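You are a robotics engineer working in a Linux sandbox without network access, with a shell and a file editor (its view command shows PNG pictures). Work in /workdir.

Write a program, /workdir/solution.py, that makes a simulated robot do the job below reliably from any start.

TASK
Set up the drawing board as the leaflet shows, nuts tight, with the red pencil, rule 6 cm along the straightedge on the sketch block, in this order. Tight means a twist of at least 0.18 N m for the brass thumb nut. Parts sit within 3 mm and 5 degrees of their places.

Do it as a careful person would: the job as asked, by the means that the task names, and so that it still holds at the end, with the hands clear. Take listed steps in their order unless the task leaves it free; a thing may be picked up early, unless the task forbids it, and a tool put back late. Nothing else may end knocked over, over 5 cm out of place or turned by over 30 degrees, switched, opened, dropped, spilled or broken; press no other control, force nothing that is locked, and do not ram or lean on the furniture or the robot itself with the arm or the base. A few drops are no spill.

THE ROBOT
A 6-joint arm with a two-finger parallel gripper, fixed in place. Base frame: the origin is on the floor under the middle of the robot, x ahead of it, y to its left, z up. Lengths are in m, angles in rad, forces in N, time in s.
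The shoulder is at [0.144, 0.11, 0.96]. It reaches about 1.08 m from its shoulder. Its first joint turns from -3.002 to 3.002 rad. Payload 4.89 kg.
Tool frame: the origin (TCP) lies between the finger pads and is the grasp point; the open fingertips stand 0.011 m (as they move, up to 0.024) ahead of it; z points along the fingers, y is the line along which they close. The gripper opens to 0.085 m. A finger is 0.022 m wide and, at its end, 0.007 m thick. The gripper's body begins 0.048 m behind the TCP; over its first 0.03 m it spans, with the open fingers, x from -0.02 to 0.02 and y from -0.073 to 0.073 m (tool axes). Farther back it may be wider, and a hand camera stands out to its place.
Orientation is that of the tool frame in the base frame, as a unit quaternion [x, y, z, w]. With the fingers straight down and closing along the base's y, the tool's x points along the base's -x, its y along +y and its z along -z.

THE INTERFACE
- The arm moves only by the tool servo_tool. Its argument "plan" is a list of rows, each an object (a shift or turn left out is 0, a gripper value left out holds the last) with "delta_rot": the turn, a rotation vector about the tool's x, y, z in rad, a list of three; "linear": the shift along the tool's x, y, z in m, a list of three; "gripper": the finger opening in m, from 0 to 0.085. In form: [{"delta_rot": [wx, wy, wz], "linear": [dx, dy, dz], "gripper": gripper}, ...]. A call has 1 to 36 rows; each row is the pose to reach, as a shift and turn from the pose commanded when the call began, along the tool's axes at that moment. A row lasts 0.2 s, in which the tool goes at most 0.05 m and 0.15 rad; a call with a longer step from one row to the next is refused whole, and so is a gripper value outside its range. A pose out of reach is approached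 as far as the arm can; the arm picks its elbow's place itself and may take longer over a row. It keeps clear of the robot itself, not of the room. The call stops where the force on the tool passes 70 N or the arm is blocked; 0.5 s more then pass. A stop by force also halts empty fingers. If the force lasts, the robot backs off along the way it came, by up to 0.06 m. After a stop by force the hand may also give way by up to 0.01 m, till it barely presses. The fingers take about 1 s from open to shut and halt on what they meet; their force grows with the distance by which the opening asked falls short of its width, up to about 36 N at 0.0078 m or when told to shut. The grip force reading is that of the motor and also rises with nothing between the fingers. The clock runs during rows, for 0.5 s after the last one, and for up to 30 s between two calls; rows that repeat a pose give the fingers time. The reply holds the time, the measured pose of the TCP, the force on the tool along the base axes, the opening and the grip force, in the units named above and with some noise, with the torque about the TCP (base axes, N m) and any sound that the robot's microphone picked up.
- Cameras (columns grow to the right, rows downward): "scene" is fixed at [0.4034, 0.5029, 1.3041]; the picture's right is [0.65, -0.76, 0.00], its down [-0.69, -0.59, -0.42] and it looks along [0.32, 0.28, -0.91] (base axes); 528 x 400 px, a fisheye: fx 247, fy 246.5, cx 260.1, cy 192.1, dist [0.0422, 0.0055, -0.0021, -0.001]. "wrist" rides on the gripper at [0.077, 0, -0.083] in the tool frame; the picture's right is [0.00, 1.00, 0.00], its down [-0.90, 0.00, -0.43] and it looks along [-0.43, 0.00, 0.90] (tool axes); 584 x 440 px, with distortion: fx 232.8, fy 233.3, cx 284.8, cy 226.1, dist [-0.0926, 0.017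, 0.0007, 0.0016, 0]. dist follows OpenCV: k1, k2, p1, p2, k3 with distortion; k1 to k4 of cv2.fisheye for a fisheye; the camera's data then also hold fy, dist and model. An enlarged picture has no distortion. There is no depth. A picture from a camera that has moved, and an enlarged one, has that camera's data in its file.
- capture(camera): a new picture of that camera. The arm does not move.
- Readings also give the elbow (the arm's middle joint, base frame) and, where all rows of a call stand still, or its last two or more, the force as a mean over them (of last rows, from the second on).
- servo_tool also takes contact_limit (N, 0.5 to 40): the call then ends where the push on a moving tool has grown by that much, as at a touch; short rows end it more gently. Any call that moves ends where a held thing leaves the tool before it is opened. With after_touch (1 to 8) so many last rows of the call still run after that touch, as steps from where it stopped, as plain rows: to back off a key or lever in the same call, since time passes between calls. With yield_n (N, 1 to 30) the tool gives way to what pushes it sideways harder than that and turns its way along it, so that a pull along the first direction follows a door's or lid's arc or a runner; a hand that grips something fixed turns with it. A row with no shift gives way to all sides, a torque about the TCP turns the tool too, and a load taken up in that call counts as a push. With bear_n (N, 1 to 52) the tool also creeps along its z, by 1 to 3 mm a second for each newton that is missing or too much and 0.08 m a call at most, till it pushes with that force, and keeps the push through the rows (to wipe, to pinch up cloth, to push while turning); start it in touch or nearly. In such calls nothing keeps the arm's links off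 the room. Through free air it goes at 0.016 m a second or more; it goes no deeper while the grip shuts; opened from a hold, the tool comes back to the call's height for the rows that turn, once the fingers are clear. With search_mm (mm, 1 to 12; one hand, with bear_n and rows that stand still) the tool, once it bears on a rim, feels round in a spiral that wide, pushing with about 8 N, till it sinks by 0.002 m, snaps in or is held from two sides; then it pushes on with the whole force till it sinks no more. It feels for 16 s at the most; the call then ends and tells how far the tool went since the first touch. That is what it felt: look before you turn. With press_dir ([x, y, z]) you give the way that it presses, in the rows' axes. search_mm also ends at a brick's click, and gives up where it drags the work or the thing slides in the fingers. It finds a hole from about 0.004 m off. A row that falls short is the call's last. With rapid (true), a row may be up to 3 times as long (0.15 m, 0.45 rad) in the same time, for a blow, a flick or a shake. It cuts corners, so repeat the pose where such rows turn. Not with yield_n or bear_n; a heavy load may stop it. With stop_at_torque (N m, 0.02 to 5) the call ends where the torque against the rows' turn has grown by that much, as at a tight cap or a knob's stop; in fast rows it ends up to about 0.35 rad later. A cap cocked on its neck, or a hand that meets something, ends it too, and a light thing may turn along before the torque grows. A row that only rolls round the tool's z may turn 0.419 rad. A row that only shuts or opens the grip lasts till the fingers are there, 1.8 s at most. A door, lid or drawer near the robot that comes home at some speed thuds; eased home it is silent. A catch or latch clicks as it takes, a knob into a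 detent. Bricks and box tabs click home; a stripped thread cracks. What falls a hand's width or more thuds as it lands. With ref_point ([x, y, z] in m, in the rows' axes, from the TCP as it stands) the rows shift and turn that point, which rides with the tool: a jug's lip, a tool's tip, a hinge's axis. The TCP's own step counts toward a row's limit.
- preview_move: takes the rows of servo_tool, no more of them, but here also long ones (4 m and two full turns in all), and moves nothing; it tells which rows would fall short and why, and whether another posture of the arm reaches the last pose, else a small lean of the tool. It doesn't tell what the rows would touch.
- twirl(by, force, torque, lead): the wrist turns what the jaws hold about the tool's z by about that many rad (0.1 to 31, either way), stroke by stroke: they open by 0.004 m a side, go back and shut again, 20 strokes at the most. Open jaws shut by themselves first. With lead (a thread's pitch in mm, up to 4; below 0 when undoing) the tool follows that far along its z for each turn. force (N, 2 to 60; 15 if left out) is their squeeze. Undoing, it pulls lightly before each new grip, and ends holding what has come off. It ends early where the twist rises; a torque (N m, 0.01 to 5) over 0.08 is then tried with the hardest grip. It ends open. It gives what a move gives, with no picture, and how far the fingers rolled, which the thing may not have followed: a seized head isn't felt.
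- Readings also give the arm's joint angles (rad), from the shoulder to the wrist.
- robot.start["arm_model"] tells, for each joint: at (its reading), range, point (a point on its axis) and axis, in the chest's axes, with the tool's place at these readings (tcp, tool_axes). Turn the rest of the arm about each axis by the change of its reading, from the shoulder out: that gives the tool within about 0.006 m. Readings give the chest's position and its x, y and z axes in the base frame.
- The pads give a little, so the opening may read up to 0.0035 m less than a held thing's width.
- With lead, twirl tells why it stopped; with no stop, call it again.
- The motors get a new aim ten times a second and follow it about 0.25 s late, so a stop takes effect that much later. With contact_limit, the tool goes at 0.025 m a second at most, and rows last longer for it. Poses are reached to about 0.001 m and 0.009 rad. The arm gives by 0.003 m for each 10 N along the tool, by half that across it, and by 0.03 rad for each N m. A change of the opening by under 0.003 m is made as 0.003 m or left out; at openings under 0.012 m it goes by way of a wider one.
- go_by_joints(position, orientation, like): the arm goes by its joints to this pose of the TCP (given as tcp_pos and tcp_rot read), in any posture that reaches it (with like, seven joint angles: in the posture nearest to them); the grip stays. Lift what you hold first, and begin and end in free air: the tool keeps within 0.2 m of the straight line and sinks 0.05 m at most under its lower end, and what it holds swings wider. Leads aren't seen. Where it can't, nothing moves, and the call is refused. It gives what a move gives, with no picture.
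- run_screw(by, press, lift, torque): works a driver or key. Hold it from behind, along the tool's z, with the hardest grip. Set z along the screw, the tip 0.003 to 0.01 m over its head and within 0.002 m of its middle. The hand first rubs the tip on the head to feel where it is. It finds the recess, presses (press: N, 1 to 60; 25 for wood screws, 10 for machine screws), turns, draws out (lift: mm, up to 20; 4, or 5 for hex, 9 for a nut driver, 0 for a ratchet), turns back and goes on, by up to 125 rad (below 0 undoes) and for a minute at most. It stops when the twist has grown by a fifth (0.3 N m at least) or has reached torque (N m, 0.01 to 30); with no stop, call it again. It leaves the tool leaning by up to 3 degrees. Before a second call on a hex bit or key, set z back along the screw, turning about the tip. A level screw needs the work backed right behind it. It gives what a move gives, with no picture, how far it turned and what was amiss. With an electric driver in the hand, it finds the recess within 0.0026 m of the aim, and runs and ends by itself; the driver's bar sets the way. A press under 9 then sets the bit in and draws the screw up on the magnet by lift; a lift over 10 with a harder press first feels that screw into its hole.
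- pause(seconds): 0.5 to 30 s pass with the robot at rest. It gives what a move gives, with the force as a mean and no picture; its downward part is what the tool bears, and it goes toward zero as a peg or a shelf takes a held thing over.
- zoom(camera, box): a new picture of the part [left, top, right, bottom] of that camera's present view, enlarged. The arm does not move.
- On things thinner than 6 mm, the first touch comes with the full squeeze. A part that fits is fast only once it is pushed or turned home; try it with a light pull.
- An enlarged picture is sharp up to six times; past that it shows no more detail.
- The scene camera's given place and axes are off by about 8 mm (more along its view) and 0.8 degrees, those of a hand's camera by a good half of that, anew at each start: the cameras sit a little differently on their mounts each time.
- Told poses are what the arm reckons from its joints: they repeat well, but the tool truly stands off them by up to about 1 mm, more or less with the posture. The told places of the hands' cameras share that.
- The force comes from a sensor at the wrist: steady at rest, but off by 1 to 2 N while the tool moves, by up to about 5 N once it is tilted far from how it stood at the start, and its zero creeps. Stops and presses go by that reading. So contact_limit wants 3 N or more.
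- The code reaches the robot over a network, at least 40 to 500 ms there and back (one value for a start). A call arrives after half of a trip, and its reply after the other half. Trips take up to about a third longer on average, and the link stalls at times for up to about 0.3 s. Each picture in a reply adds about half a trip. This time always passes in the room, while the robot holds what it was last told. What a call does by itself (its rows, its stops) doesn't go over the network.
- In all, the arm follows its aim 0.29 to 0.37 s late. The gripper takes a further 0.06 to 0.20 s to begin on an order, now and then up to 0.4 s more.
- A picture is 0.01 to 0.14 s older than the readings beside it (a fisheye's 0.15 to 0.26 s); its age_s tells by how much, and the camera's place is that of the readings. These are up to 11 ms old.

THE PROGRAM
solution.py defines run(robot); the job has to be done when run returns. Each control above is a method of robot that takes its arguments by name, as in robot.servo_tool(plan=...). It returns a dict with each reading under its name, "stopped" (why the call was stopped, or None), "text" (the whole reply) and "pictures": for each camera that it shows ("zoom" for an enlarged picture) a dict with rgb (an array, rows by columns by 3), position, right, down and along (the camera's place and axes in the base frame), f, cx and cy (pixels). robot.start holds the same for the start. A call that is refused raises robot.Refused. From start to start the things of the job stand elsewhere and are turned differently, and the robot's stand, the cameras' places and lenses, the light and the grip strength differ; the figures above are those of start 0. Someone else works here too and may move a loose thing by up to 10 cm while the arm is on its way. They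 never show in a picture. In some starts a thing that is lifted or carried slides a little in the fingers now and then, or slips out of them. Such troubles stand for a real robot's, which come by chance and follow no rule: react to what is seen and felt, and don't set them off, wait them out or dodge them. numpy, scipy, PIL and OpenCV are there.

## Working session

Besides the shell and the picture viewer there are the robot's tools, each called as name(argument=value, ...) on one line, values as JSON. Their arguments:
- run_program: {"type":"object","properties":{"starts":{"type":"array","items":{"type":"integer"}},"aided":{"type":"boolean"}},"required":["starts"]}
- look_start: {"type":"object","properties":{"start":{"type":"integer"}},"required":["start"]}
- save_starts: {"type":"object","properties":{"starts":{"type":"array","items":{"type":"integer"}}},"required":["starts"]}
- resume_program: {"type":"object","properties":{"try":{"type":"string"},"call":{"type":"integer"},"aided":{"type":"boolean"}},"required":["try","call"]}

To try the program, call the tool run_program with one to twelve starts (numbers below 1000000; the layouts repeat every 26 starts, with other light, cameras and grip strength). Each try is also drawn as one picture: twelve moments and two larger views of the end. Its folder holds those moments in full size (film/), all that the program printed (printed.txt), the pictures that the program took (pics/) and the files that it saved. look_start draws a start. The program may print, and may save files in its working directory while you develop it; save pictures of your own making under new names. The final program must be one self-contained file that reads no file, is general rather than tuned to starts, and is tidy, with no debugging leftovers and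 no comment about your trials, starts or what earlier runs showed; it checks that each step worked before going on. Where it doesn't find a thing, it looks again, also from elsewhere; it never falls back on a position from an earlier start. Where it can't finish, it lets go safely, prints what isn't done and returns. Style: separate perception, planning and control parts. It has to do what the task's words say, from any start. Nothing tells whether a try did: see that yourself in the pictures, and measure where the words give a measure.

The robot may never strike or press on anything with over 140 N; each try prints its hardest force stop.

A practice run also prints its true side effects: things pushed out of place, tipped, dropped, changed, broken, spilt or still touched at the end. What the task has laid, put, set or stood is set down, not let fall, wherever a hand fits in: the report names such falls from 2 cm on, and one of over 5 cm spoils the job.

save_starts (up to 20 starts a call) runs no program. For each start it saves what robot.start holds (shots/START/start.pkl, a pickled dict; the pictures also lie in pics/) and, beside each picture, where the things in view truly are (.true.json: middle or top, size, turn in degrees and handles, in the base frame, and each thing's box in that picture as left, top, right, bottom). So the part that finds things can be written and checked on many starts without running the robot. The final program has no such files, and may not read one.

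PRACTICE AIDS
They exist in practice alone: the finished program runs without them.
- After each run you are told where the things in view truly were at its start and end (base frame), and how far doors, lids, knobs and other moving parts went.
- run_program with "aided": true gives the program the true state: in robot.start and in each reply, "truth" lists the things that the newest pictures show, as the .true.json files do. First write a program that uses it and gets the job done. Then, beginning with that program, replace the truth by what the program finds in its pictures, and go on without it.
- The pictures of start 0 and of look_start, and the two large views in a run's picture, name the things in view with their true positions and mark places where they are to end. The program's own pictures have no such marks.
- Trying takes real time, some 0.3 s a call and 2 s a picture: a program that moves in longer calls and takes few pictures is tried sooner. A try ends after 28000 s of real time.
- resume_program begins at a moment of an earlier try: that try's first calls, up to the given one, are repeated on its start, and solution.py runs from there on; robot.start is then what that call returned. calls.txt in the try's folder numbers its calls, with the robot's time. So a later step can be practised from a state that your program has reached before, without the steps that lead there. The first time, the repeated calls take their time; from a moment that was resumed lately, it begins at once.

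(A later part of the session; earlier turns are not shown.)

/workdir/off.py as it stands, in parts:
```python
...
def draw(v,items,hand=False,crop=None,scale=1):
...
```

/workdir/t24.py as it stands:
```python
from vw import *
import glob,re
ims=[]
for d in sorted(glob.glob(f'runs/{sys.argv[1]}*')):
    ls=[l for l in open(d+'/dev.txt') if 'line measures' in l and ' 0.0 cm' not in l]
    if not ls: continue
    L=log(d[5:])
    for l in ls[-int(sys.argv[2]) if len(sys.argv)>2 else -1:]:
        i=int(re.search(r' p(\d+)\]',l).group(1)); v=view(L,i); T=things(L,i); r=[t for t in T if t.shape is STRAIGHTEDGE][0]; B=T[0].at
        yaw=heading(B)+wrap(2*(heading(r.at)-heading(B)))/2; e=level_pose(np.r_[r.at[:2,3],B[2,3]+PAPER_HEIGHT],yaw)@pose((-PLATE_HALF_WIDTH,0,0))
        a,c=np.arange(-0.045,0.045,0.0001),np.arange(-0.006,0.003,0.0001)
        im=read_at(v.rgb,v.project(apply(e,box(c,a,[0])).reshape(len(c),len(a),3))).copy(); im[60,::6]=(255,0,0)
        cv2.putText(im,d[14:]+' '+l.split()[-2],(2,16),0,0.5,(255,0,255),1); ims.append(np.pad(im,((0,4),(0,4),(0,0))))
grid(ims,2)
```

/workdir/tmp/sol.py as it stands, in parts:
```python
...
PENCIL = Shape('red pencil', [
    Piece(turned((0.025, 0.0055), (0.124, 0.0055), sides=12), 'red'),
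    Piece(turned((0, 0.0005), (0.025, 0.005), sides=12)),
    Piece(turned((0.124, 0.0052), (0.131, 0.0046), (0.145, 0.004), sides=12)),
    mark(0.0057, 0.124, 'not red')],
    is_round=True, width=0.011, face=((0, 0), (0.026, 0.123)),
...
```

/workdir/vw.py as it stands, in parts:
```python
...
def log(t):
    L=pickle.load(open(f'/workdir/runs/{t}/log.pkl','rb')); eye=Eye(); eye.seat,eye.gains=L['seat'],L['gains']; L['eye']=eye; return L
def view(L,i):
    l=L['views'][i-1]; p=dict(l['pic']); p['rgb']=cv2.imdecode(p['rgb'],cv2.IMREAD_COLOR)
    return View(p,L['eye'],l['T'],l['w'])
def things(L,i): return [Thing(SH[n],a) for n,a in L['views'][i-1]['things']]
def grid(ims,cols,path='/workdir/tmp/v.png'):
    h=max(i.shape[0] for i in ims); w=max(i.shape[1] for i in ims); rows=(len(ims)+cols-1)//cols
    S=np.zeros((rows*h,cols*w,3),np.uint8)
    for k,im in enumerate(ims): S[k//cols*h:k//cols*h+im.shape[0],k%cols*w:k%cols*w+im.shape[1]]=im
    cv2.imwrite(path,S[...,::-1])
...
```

run_program(starts=[26,28,30,32,35,37])

```text
start 26: the program ran to its end; ended at 1683 s after 1137 calls; force stops 0; side effects: none; picture: runs/018_start26/film.png
truly, at the start (base frame, m): sketch block middle [0.687, 0.658, 0.747], turned -117.0 degrees; steel straightedge middle [0.772, 0.39, 0.757], turned -90.0 degrees; brass peg middle [0.814, 0.16, 0.752], turned 96.0 degrees; brass peg middle [0.529, 0.113, 0.761], turned 155.0 degrees; brass thumb nut middle [0.589, 0.083, 0.742], turned -173.0 degrees; brass thumb nut middle [0.675, 0.116, 0.746], turned -171.0 degrees; red pencil middle [0.728, 0.17, 0.815], turned -90.0 degrees; beech drawing board middle [0.615, 0.39, 0.762], turned -90.0 degrees; ruling kit board middle [0.65, 0.42, 0.762],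 turned -90.0 degrees
truly, at the end (base frame, m): sketch block middle [0.687, 0.658, 0.747], turned -117.0 degrees; steel straightedge middle [0.772, 0.39, 0.757], turned -90.0 degrees; red pencil middle [0.728, 0.17, 0.815], turned -90.0 degrees; drawing board leaflet middle [0.928, 0.42, 0.863], turned -90.0 degrees; ruling kit board middle [0.65, 0.42, 0.762], turned -90.0 degrees; beech drawing board middle [0.615, 0.39, 0.762], turned -90.0 degrees
Stopped: it failed again and again. Not done: looking over the kit; the sketch block on the studs; the first thumb nut tight; the second thumb nut tight; the straightedge over the ringed holes; the first peg through its lug; the second peg through its lug; the ruled line; the pencil back in its holder.

start 28: the program ran to its end; ended at 1087 s after 576 calls; force stops 0; side effects: none; picture: runs/018_start28/film.png
truly, at the start (base frame, m): sketch block middle [0.585, 0.623, 0.747], turned 12.0 degrees; steel straightedge middle [0.722, 0.34, 0.757], turned -90.0 degrees; brass peg middle [0.626, 0.146, 0.761], turned 66.0 degrees; brass peg middle [0.464, 0.127, 0.761], turned 39.0 degrees; brass thumb nut middle [0.725, 0.088, 0.746], turned 68.0 degrees; brass thumb nut middle [0.539, 0.172, 0.746], turned 119.0 degrees; red pencil middle [0.678, 0.12, 0.815], turned -90.0 degrees
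truly, at the end (base frame, m): sketch block middle [0.578, 0.341, 0.767], turned -90.0 degrees; steel straightedge middle [0.546, 0.341, 0.774], turned -90.0 degrees; brass peg middle [0.546, 0.238, 0.772], turned 53.0 degrees; brass thumb nut middle [0.651, 0.286, 0.782], turned -98.0 degrees; brass thumb nut middle [0.65, 0.396, 0.782], turned 120.0 degrees; red pencil middle [0.678, 0.122, 0.815], turned -90.0 degrees; beech drawing board middle [0.565, 0.341, 0.762], turned -90.0 degrees; ruling kit board middle [0.6, 0.37, 0.762], turned -90.0 degrees; drawing board leaflet middle [0.885, 0.351, 0.863], turned -90.0 degrees
The line measures 6.2 cm.
The board is set up and the line is ruled.

start 30: the program ran to its end; ended at 1379 s after 795 calls; force stops 0; side effects: none; picture: runs/018_start30/film.png
truly, at the start (base frame, m): sketch block middle [0.705, 0.594, 0.747], turned -99.0 degrees; steel straightedge middle [0.872, 0.29, 0.757], turned -90.0 degrees; brass thumb nut middle [0.621, -0.005, 0.746], turned -164.0 degrees; brass thumb nut middle [0.885, 0.019, 0.746], turned 179.0 degrees; red pencil middle [0.828, 0.07, 0.815], turned -90.0 degrees
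truly, at the end (base frame, m): sketch block middle [0.728, 0.29, 0.767], turned -90.0 degrees; steel straightedge middle [0.696, 0.291, 0.774], turned -90.0 degrees; brass peg middle [0.695, 0.394, 0.771], turned 137.0 degrees; brass peg middle [0.696, 0.188, 0.771], turned -146.0 degrees; brass thumb nut middle [0.8, 0.235, 0.782], turned -178.0 degrees; brass thumb nut middle [0.8, 0.345, 0.782], turned 166.0 degrees; red pencil middle [0.832, 0.068, 0.815], turned -101.0 degrees; beech drawing board middle [0.715, 0.29, 0.762], turned -90.0 degrees; ruling kit board middle [0.75, 0.32, 0.762], turned -90.0 degrees; drawing board leaflet middle [1.027, 0.313, 0.863], turned -90.0 degrees
Mishap: the red pencil does not go home.
While clearing up: the red pencil does not go home.
While clearing up: the red pencil does not go home.
The line measures 6.3 cm.
The board is set up and the line is ruled.

start 32: the program ran to its end; ended at 1054 s after 548 calls; force stops 0; side effects: none; picture: runs/018_start32/film.png
truly, at the start (base frame, m): sketch block middle [0.809, 0.461, 0.747], turned -101.0 degrees; steel straightedge middle [0.872, 0.19, 0.757], turned -90.0 degrees; brass peg middle [0.63, -0.001, 0.761], turned -142.0 degrees; brass peg middle [0.638, -0.108, 0.761], turned 36.0 degrees; brass thumb nut middle [0.786, -0.071, 0.746], turned -23.0 degrees; brass thumb nut middle [0.847, 0.038, 0.746], turned -100.0 degrees; red pencil middle [0.828, -0.03, 0.815], turned -90.0 degrees
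truly, at the end (base frame, m): sketch block middle [0.727, 0.19, 0.767], turned -90.0 degrees; steel straightedge middle [0.696, 0.19, 0.774], turned -90.0 degrees; brass peg middle [0.696, 0.088, 0.772], turned 109.0 degrees; brass thumb nut middle [0.8, 0.135, 0.782], turned -51.0 degrees; brass thumb nut middle [0.8, 0.245, 0.782], turned -35.0 degrees; red pencil middle [0.832, -0.031, 0.815], turned -105.0 degrees; beech drawing board middle [0.715, 0.19, 0.762], turned -90.0 degrees; ruling kit board middle [0.75, 0.22, 0.762], turned -90.0 degrees; drawing board leaflet middle [1.033, 0.195, 0.863], turned -90.0 degrees
The line measures 6.3 cm.
The board is set up and the line is ruled.

start 35: the program ran to its end; ended at 1177 s after 602 calls; force stops 0; side effects: none; picture: runs/018_start35/film.png
truly, at the start (base frame, m): sketch block middle [0.809, 0.619, 0.747], turned -90.0 degrees; steel straightedge middle [0.872, 0.34, 0.757], turned -90.0 degrees; brass peg middle [0.605, 0.124, 0.761], turned -33.0 degrees; brass thumb nut middle [0.687, 0.044, 0.746], turned 170.0 degrees; brass thumb nut middle [0.795, 0.058, 0.746], turned 113.0 degrees; red pencil middle [0.828, 0.12, 0.815], turned -90.0 degrees; beech drawing board middle [0.715, 0.34, 0.762], turned -90.0 degrees; ruling kit board middle [0.75, 0.37, 0.762], turned -90.0 degrees
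truly, at the end (base frame, m): sketch block middle [0.727, 0.34, 0.767], turned -90.0 degrees; steel straightedge middle [0.696, 0.341, 0.774], turned -90.0 degrees; brass peg middle [0.696, 0.238, 0.772], turned -76.0 degrees; brass peg middle [0.695, 0.443, 0.772], turned -2.0 degrees; brass thumb nut middle [0.8, 0.285, 0.782], turned 158.0 degrees; brass thumb nut middle [0.8, 0.395, 0.782], turned 72.0 degrees; red pencil middle [0.83, 0.122, 0.815], turned -90.0 degrees; beech drawing board middle [0.715, 0.34, 0.762], turned -90.0 degrees; ruling kit board middle [0.75, 0.37, 0.762], turned -90.0 degrees; drawing board leaflet middle [1.028, 0.37, 0.863], turned -90.0 degrees
The line measures 6.2 cm.
The board is set up and the line is ruled.

start 37: the program ran to its end; ended at 6718 s after 3575 calls; force stops 0; side effects: none; picture: runs/018_start37/film.png
truly, at the start (base frame, m): sketch block middle [0.63, 0.495, 0.747], turned -90.0 degrees; steel straightedge middle [0.772, 0.24, 0.757], turned -90.0 degrees; brass peg middle [0.8, -0.044, 0.761], turned -61.0 degrees; brass thumb nut middle [0.583, -0.009, 0.746], turned 13.0 degrees; brass thumb nut middle [0.496, 0.025, 0.746], turned 171.0 degrees; red pencil middle [0.728, 0.02, 0.815], turned -90.0 degrees
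truly, at the end (base frame, m): sketch block middle [0.627, 0.24, 0.767], turned -90.0 degrees; steel straightedge middle [0.597, 0.24, 0.774], turned -90.0 degrees; brass thumb nut middle [0.701, 0.294, 0.782], turned 11.0 degrees; brass thumb nut middle [0.7, 0.184, 0.782], turned 140.0 degrees; red pencil middle [0.829, 0.026, 0.742], turned 53.0 degrees; beech drawing board middle [0.616, 0.24, 0.762], turned -90.0 degrees; ruling kit board middle [0.651, 0.27, 0.762], turned -90.0 degrees; drawing board leaflet middle [0.931, 0.268, 0.863], turned -89.0 degrees
Mishap: the red pencil does not go home.
While clearing up: the red pencil does not go home.
The line measures 3.7 cm.
Mishap: the red pencil left the fingers.
The line measures 3.7 cm.
Mishap: the red pencil does not go home.
While clearing up: the red pencil does not go home.
While clearing up: the red pencil does not go home.
The line measures 3.7 cm.
Mishap: the red pencil does not go home.
While clearing up: the red pencil does not go home.
While clearing up: the red pencil does not go home.
The line measures 3.7 cm.
Mishap: the red pencil left the fingers.
Mishap: the red pencil does not go home.
While clearing up: the red pencil does not go home.
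The line measures 3.7 cm.
Mishap: the red pencil does not go home.
While clearing up: the red pencil left the fingers.
The line measures 3.7 cm.
Mishap: the red pencil does not go home.
While clearing up: the red pencil does not go home.
While clearing up: the red pencil does not go home.
The line measures 3.7 cm.
Mishap: the red pencil does not go home.
The line measures 3.7 cm.
Mishap: the red pencil does not go home.
While clearing up: the red pencil does not go home.
While clearing up: the red pencil does not go home.
The line measures 3.7 cm.
Mishap: a move fell short (out of reach).
While clearing up: the red pencil does not go home.
While clearing up: the red pencil does not go home.
The line measures 3.7 cm.
The line measures 3.8 cm.
Mishap: the red pencil does not go home.
While clearing up: the red pencil does not go home.
While clearing up: the red pencil does not go home.
Stopped: it failed again and again. Not done: the ruled line; the pencil back in its holder.
```

```bash
cd /workdir; head -8 runs/018_start26/dev.txt | cut -c1-600; echo; awk '/take = red pencil/{f=1} f' runs/018_start30/dev.txt | head -50 | cut -c1-190
```

```text
[30 c18 p8] find_board = [0.5955 0.3905 0.7601] yaw -0.03 seat [-2.3795  0.8557 -2.7135]
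[170 c109 p64] survey = straightedge [177.6  -0.2 -12.5] lean 1.6 yaw -179.7; red pencil [ 135.8 -219.8  -15.1] lean 2.0 yaw 3.3; thumb nut [  80.3 -273.9  -19.9] lean 0.6 yaw -0.0; peg [ -65.9 -276.7  -20.6] lean 0.8 yaw 1.5; thumb nut [  -6.2 -302.6  -22. ] lean 45.0 yaw -6.2
[304 c200 p120] survey = straightedge [177.6  -0.2 -12.5] lean 1.6 yaw -179.7; red pencil [ 135.8 -219.8  -15.1] lean 2.0 yaw 3.3; thumb nut [  80.2 -273.8  -20.1] lean 0.9 yaw -3.6; peg [ -65.9 -276.7  -20.5] lean 0.6 yaw 3.6; thumb nut [  -5.5 -303.   -22.5] lean 41.5 yaw -14.4
[432 c282 p170] survey = straightedge [177.6  -0.2 -12.5] lean 1.6 yaw -179.7; red pencil [ 135.8 -219.8  -15.1] lean 2.0 yaw 3.3; thumb nut [  80.3 -273.8  -20.1] lean 1.1 yaw -3.4; peg [ -66.  -276.9  -20.6] lean 0.8 yaw -4.9; thumb nut [  -5.9 -303.1  -21.9] lean 43.5 yaw -6.6
[570 c373 p226] survey = straightedge [177.6  -0.2 -12.5] lean 1.6 yaw -179.7; red pencil [ 135.8 -219.8  -15.1] lean 2.0 yaw 3.3; thumb nut [  80.3 -273.9  -20.1] lean 1.0 yaw -4.8; peg [ -66.1 -276.7  -20.4] lean 0.7 yaw -6.2; thumb nut [  -5.7 -303.2  -22.6] lean 40.2 yaw -8.7
[724 c482 p294] survey = straightedge [177.6  -0.2 -12.5] lean 1.6 yaw -179.7; red pencil [ 135.8 -219.8  -15.1] lean 2.0 yaw 3.3; peg [ 218.6 -229.8  -29.2] lean 0.7 yaw 7.3; thumb nut [  80.4 -273.9  -20.3] lean 1.0 yaw 8.8; thumb nut [  -4.5 -302.8  -23.8] lean 38.1 yaw 0.5; peg [ -65.9 -276.8  -20.3] lean 0.9 yaw -1.2
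[858 c564 p344] survey = straightedge [177.6  -0.2 -12.5] lean 1.6 yaw -179.7; red pencil [ 135.8 -219.8  -15.1] lean 2.0 yaw 3.3; thumb nut [  80.3 -273.7  -20.1] lean 1.1 yaw -3.7; peg [ -65.9 -276.8  -20.4] lean 0.5 yaw 0.4; thumb nut [  -5.5 -303.5  -23.5] lean 38.1 yaw -0.1
[1003 c664 p406] survey = straightedge [177.6  -0.2 -12.5] lean 1.6 yaw -179.7; red pencil [ 135.8 -219.8  -15.1] lean 2.0 yaw 3.3; thumb nut [  80.4 -273.9  -20.1] lean 1.2 yaw -3.1; peg [ -66.2 -276.7  -20.8] lean 1.2 yaw 4.5; thumb nut [  -5.3 -303.1  -22.3] lean 42.6 yaw -7.5

[1004 c524 p238] take = red pencil [ 136.5 -220.3  -15.9] lean 1.9 yaw 0.1 s0.92 w 0.0107 load [  0.4254  -0.     107.7797]
[1013 c526 p239] regard s0.94 shift [0.3802 0.0634 0.7018] turn [ 0.   0.2 -0. ]
[1019 c529 p239]    servo_tool stopped in row 12: the force on the tool changed by as much  [0.6691, 0.2604, 0.8719] F [-1.0, -0.3, 1.2] M [0.03, -0.12, -0.03] w 0.0107 {}
[1019 c529 p239] touch = True red pencil [-25.4 -31.6   4.2] lean 0.3 yaw 90.0
[1021 c531 p239]    pause  [0.669, 0.2606, 0.8733] F [-0.89, -0.42, 0.66] M [0.09, -0.08, -0.03] w 0.0107 {}
[1024 c533 p239]    pause  [0.6705, 0.2604, 0.873] F [-0.99, -0.31, 0.5] M [0.06, -0.1, -0.03] w 0.0107 {}
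[1026 c535 p239]    pause  [0.6705, 0.2604, 0.873] F [-1.06, -0.35, 0.5] M [0.06, -0.12, -0.03] w 0.0107 {}
[1029 c537 p239]    pause  [0.6715, 0.2601, 0.8728] F [-0.91, -0.45, 0.54] M [0.09, -0.11, -0.02] w 0.0107 {}
[1032 c539 p239]    pause  [0.6715, 0.2601, 0.8728] F [-0.92, -0.42, 0.54] M [0.08, -0.11, -0.02] w 0.0107 {}
[1034 c541 p239]    pause  [0.6726, 0.2602, 0.873] F [-1.36, -0.18, 0.84] M [0.06, 0.02, -0.03] w 0.0107 {}
[1036 c543 p239]    pause  [0.6733, 0.2607, 0.8728] F [-1.99, -0.62, 0.47] M [0.02, 0.02, -0.02] w 0.0107 {}
[1039 c545 p239]    pause  [0.6738, 0.2601, 0.8733] F [-3.25, 0.45, 0.47] M [0.09, 0.09, -0.05] w 0.0107 {}
[1042 c546 p239]    servo_tool  [0.6734, 0.26, 0.8721] F [-2.85, -0.57, 2.49] M [0.06, 0.1, -0.03] w 0.0107 {}
[1049 c547 p239]    servo_tool  [0.6737, 0.3236, 0.8721] F [-2.57, -2.18, 2.75] M [-0.05, 0.1, -0.03] w 0.0107 {}
[1051 c548 p239] park > red pencil [ 136.1 -220.4  -15.9] lean 0.0 yaw 0.0
[1061 c551 p240] regard s0.93 shift [ 0.2462  0.3927 -0.594 ] turn [-0.   0.2 -0. ]
[1066 c554 p240]    servo_tool stopped in row 9: the force on the tool changed by as much a [0.8306, 0.0699, 0.9022] F [-0.8, -0.1, 1.8] M [0.02, -0.11, -0.03] w 0.0084 {}
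[1066 c554 p240] touch = True red pencil [ 135.9 -220.    35.1] lean 0.2 yaw -0.1
[1066 c555 p241] regard s0.76 shift [-0.0775 -0.2475  1.7437] turn [ 0.  -0.1  0. ]
[1072 c559 p241]    servo_tool stopped in row 8: the force on the tool changed by as much a [0.8325, 0.0701, 0.9019] F [-1.0, -0.1, 1.2] M [0.03, -0.07, -0.04] w 0.0084 {}
[1072 c559 p241] touch = True red pencil [ 137.7 -219.9   33.1] lean 0.2 yaw -0.1
[1072 c560 p242] regard s0.8 shift [-0.0557  0.1464  0.7844] turn [-0.  -0.1 -0. ]
[1077 c563 p242]    servo_tool stopped in row 7: the force on the tool changed by as much a [0.8304, 0.0714, 0.902] F [-0.9, -0.2, 1.6] M [0.05, -0.15, -0.03] w 0.0084 {}
[1077 c563 p242] touch = True red pencil [ 136.3 -219.1   32.4] lean 0.3 yaw 0.4
[1077 c564 p243] regard s0.77 shift [ 0.0567 -0.2193  0.2167] turn [0.  0.1 0. ]
[1085 c569 p243]    servo_tool stopped in row 7: the force on the tool changed by as much a [0.8291, 0.0701, 0.9024] F [-0.6, 0.1, 1.1] M [-0.01, -0.13, -0.03] w 0.0084 {}
[1085 c569 p243] touch = True red pencil [ 133.8 -220.4   32.6] lean 0.3 yaw -0.2
[1085 c570 p244] regard s0.76 shift [-0.0646  0.0421  1.0687] turn [ 0.  -0.1  0. ]
[1090 c573 p244]    servo_tool stopped in row 6: the force on the tool changed by as much a [0.8302, 0.0689, 0.9021] F [-1.4, -0.5, 1.0] M [0.1, -0.18, -0.04] w 0.0084 {}
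[1090 c573 p244] touch = True red pencil [ 135.9 -220.9   31.2] lean 0.4 yaw 0.4
[1090 c574 p245] regard s0.78 shift [-0.3848 -0.3591  2.8535] turn [ 0.  -0.4  0. ]
[1097 c579 p245]    servo_tool stopped in row 8: the force on the tool changed by as much a [0.8325, 0.0705, 0.9024] F [-1.6, -0.4, 0.9] M [0.08, -0.09, -0.02] w 0.0084 {}
[1097 c579 p245] touch = True red pencil [ 137.  -220.7   28.6] lean 0.3 yaw -0.2
[1097 c580 p246] regard s0.8 shift [0.1952 0.3225 0.0907] turn [-0.   0.1 -0. ]
[1102 c583 p246]    servo_tool stopped in row 7: the force on the tool changed by as much a [0.832, 0.0718, 0.9023] F [-1.0, -0.8, 1.2] M [0.09, -0.08, -0.03] w 0.0084 {}
[1102 c583 p246] touch = True red pencil [ 137.  -218.4   28.4] lean 0.1 yaw 0.3
[1102 c584 p247] regard s0.8 shift [-0.0635 -0.1553  0.9735] turn [ 0.  -0.1  0. ]
[1108 c588 p247]    servo_tool stopped in row 7: the force on the tool changed by as much a [0.8303, 0.0727, 0.9023] F [-0.8, -0.6, 1.4] M [0.02, -0.12, -0.04] w 0.0084 {}
[1108 c588 p247] touch = True red pencil [ 135.8 -218.4   27.5] lean 0.4 yaw -0.2
[1108 c589 p248] regard s0.8 shift [-0.1842 -0.1916  1.2966] turn [ 0.  -0.2  0. ]
[1114 c593 p248]    servo_tool stopped in row 7: the force on the tool changed by as much a [0.8297, 0.0709, 0.9023] F [-0.8, -0.5, 0.9] M [0.06, -0.14, -0.03] w 0.0084 {}
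[1114 c593 p248] touch = True red pencil [ 133.7 -219.5   26.2] lean 0.4 yaw 0.0
[1114 c594 p249] regard s0.81 shift [-0.6107  0.1766  4.0928] turn [ 0.  -0.7  0. ]
[1119 c597 p249]    servo_tool stopped in row 7: the force on the tool changed by as much a [0.83, 0.0696, 0.9023] F [-1.0, -0.1, 1.1] M [0.06, -0.14, -0.04] w 0.0084 {}
[1119 c597 p249] touch = True red pencil [ 133.9 -221.3   22.1] lean 0.2 yaw 0.0
[1119 c598 p250] regard s0.8 shift [-0.3     0.0319  4.5754] turn [-0.  -0.5 -0. ]
[1124 c601 p250]    servo_tool stopped in row 8: the force on the tool changed by as much a [0.8324, 0.0682, 0.9023] F [-1.1, 0.0, 1.2] M [0.12, -0.16, -0.03] w 0.0084 {}
[1124 c601 p250] touch = True red pencil [ 135.2 -221.9   17.5] lean 0.2 yaw 0.0
[1124 c602 p251] regard s0.83 shift [0.8039 0.4085 1.9169] turn [-0.   0.4 -0. ]
[1132 c607 p251]    servo_tool stopped in row 7: the force on the tool changed by as much a [0.8345, 0.0673, 0.902] F [-1.3, -0.3, 1.1] M [0.09, -0.1, -0.04] w 0.0084 {}
```

```bash
cd /workdir && awk '/rule_line >/{f=1} f' runs/018_start37/dev.txt | head -60 | cut -c1-190; python3 t24.py 018
```

```text
[1406 c491 p204] rule_line > 
[1420 c503 p213] track_board = True [0.5941 0.2394 0.7592] yaw -0.27 s0.6
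[1420 c503 p213] examine = straightedge [-0.1  0.1  5. ] lean 0.0 yaw -179.9 s0.70
[1437 c511 p217] survey = red pencil [ 136.6 -218.7  -15.6] lean 1.5 yaw 2.1
[1437 c511 p217] return_pencil > 
[1450 c520 p223] examine = red pencil [ 137.  -219.1  -16.2] lean 2.3 yaw 11.4 s0.87
[1450 c520 p223] return_pencil = True
[1462 c529 p229] examine = red pencil [ 136.7 -218.4  -16.2] lean 2.5 yaw 14.2 s0.87
[1462 c529 p229] take > slope 3>0 open 0.025 yaw -0>-0 grasp [  0.    0.  107.2]
[1473 c534 p230] touch = False [0.7268 0.0159 0.8504]
[1478 c536 p230] take = red pencil [ 136.7 -218.7  -16.2] lean 2.5 yaw 0.2 s0.86 w 0.0108 load [  0.5772  -0.     107.5876]
[1486 c538 p231] regard s0.96 shift [-0.059  -0.3603  0.4086] turn [ 0. -0.  0.]
[1494 c542 p231]    servo_tool stopped in row 11: the force on the tool changed by as much  [0.5683, 0.2085, 0.8718] F [-0.1, 0.5, 0.1] M [-0.06, 0.0, 0.03] w 0.0108 {}
[1494 c542 p231] touch = True red pencil [-25.  -31.6   4.6] lean 0.2 yaw 89.9
[1496 c544 p231]    pause  [0.5683, 0.2085, 0.8727] F [0.12, 0.71, -0.39] M [-0.12, 0.03, 0.02] w 0.0108 {}
[1499 c546 p231]    pause  [0.5683, 0.2085, 0.8727] F [0.1, 0.73, -0.44] M [-0.09, 0.01, 0.03] w 0.0108 {}
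[1502 c548 p231]    pause  [0.5693, 0.2079, 0.8725] F [-0.03, 0.67, -0.56] M [-0.05, -0.01, 0.03] w 0.0108 {}
[1505 c550 p231]    pause  [0.5693, 0.2079, 0.8725] F [-0.07, 0.62, -0.55] M [-0.09, 0.0, 0.02] w 0.0108 {}
[1508 c552 p231]    pause  [0.5707, 0.2083, 0.8726] F [0.04, 0.43, -0.9] M [-0.04, 0.0, 0.02] w 0.0108 {}
[1510 c554 p231]    pause  [0.5707, 0.2083, 0.8726] F [0.0, 0.42, -0.88] M [-0.06, -0.03, 0.02] w 0.0108 {}
[1513 c556 p231]    pause  [0.5715, 0.2082, 0.8728] F [-0.9, 0.5, -0.76] M [-0.09, 0.03, 0.03] w 0.0108 {}
[1516 c558 p231]    pause  [0.572, 0.2077, 0.8727] F [-1.83, 1.09, -0.65] M [-0.03, 0.12, 0.03] w 0.0108 {}
[1519 c560 p231]    pause  [0.5729, 0.2081, 0.8727] F [-3.09, 0.41, -0.48] M [-0.09, 0.21, 0.02] w 0.0108 {}
[1522 c561 p231]    servo_tool  [0.5732, 0.208, 0.8717] F [-3.07, 0.35, 2.96] M [-0.02, 0.16, 0.02] w 0.0108 {}
[1529 c562 p231]    servo_tool  [0.5731, 0.2723, 0.8707] F [-2.84, -1.58, 2.78] M [-0.1, -0.03, 0.0] w 0.0108 {}
[1531 c563 p231] park > red pencil [ 136.5 -219.2  -16.2] lean 0.0 yaw -14.8
[1541 c566 p232] regard s0.8 shift [ 0.9825  0.1293 -5.5206] turn [-0.   0.9  0. ]
[1547 c569 p232]    servo_tool stopped in row 6: the force on the tool changed by as much a [0.7297, 0.0206, 0.9009] F [0.1, 0.3, 0.0] M [-0.02, -0.02, 0.03] w 0.0108 {}
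[1547 c569 p232] touch = True red pencil [ 136.5 -218.6   39.2] lean 0.1 yaw -14.8
[1547 c570 p233] regard s0.81 shift [ 0.274   0.1531 -0.0454] turn [-0.   0.1  0. ]
[1552 c573 p233]    servo_tool stopped in row 7: the force on the tool changed by as much a [0.7307, 0.02, 0.9007] F [-0.7, 0.4, -0.8] M [-0.04, -0.12, 0.04] w 0.0108 {}
[1552 c573 p233] touch = True red pencil [ 137.2 -219.    39. ] lean 0.2 yaw -14.8
[1552 c574 p234] regard s0.82 shift [0.3633 0.1039 0.0139] turn [-0.   0.2  0. ]
[1559 c578 p234]    servo_tool stopped in row 6: the force on the tool changed by as much a [0.7285, 0.0203, 0.9008] F [0.0, 0.6, -0.1] M [-0.08, -0.08, 0.02] w 0.0108 {}
[1559 c578 p234] touch = True red pencil [ 135.8 -218.2   39.1] lean 0.3 yaw -14.8
[1559 c579 p235] regard s0.81 shift [ 0.3549 -0.1794  0.1857] turn [-0.   0.2  0. ]
[1567 c584 p235]    servo_tool stopped in row 7: the force on the tool changed by as much a [0.7283, 0.0192, 0.9009] F [-0.2, 0.3, 0.2] M [-0.02, -0.06, 0.01] w 0.0108 {}
[1567 c584 p235] touch = True red pencil [ 135.2 -219.4   39. ] lean 0.2 yaw -14.8
[1567 c585 p236] regard s0.82 shift [ 0.1612 -0.0411 -0.0086] turn [-0.   0.1  0. ]
[1574 c589 p236]    servo_tool stopped in row 7: the force on the tool changed by as much a [0.7297, 0.0194, 0.9008] F [-0.7, 0.1, 0.4] M [-0.01, -0.12, 0.02] w 0.0108 {}
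[1574 c589 p236] touch = True red pencil [ 136.1 -220.    38.9] lean 0.3 yaw -14.9
[1574 c590 p237] regard s0.81 shift [ 0.3049 -0.0446  0.1213] turn [-0.   0.1  0. ]
[1580 c593 p237]    servo_tool stopped in row 6: the force on the tool changed by as much a [0.7314, 0.0185, 0.9008] F [-0.3, 0.3, 0.5] M [-0.03, -0.08, 0.03] w 0.0108 {}
[1580 c593 p237] touch = True red pencil [ 137.8 -220.1   38.8] lean 0.3 yaw -14.3
[1580 c594 p238] regard s0.81 shift [0.2831 0.139  0.0219] turn [-0.   0.1  0. ]
[1586 c598 p238]    servo_tool stopped in row 7: the force on the tool changed by as much a [0.7304, 0.0227, 0.9007] F [-0.4, 0.6, 0.3] M [-0.07, -0.05, 0.02] w 0.0108 {}
[1586 c598 p238] touch = True red pencil [ 137.2 -217.    38.6] lean 0.4 yaw -14.9
[1586 c599 p239] regard s0.82 shift [ 0.3345 -0.0026 -0.1141] turn [-0.   0.2  0. ]
[1595 c604 p239]    servo_tool stopped in row 6: the force on the tool changed by as much a [0.7293, 0.0221, 0.9009] F [-0.5, 0.7, 0.5] M [-0.08, -0.08, 0.03] w 0.0108 {}
[1595 c604 p239] touch = True red pencil [ 136.2 -216.5   38.9] lean 0.2 yaw -14.9
[1595 c605 p240] regard s0.83 shift [ 0.3277 -0.0485  0.3789] turn [-0.   0.2  0. ]
[1600 c608 p240]    servo_tool stopped in row 7: the force on the tool changed by as much a [0.7274, 0.0206, 0.9011] F [-0.4, 0.4, 0.4] M [-0.03, -0.05, 0.02] w 0.0108 {}
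[1600 c608 p240] touch = True red pencil [ 133.9 -218.    38.7] lean 0.2 yaw -14.9
[1600 c609 p241] regard s0.85 shift [0.3502 0.2453 0.1991] turn [-0.   0.2  0. ]
[1608 c614 p241]    servo_tool stopped in row 7: the force on the tool changed by as much a [0.7284, 0.018, 0.9007] F [-0.1, 0.8, 0.7] M [-0.1, -0.03, 0.01] w 0.0108 {}
[1608 c614 p241] touch = True red pencil [ 134.7 -220.3   38.1] lean 0.3 yaw -14.9
[1608 c615 p242] regard s0.87 shift [ 0.4562 -0.0699 -0.2283] turn [-0.   0.3  0. ]
[1614 c618 p242]    servo_tool stopped in row 7: the force on the tool changed by as much a [0.7282, 0.0181, 0.9009] F [-0.3, 0.0, 0.3] M [0.02, -0.09, 0.04] w 0.0108 {}
[1614 c618 p242] touch = True red pencil [ 135.3 -221.7   38.5] lean 0.6 yaw -14.6
[1614 c619 p243] regard s0.86 shift [ 0.2689  0.0559 -0.0034] turn [-0.   0.1  0. ]
```

View /workdir/tmp/v.png

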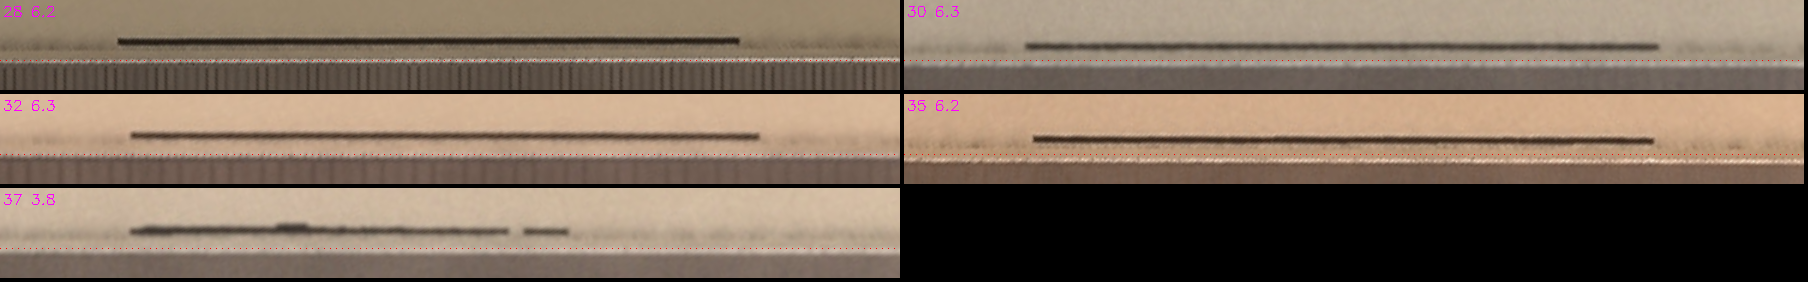

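```bash
cd /workdir && cat > t32.py <<'E'
from vw import *
ims=[]
for tr,idx in (('018_start30',(239,240,241)),('018_start37',(231,232,233))):
    L=log(tr)
    for i in idx:
        v=view(L,i); T=things(L,i+1 if i not in (231,239) else i); held=[t for t in things(L,i) if t.shape is PENCIL]
        im=draw(v,held); cv2.putText(im,f'{tr} {i} w{v.opening} f{v.focal[0]:.0f}',(5,20),0,0.6,(255,0,255),2); ims.append(im)
grid(ims,3)
E
python3 t32.py; cp tmp/v.png tmp/v2.png; python3 vw.py 018_start26 raw 9 10 11 12 13 14
```

```text
(no output)
```

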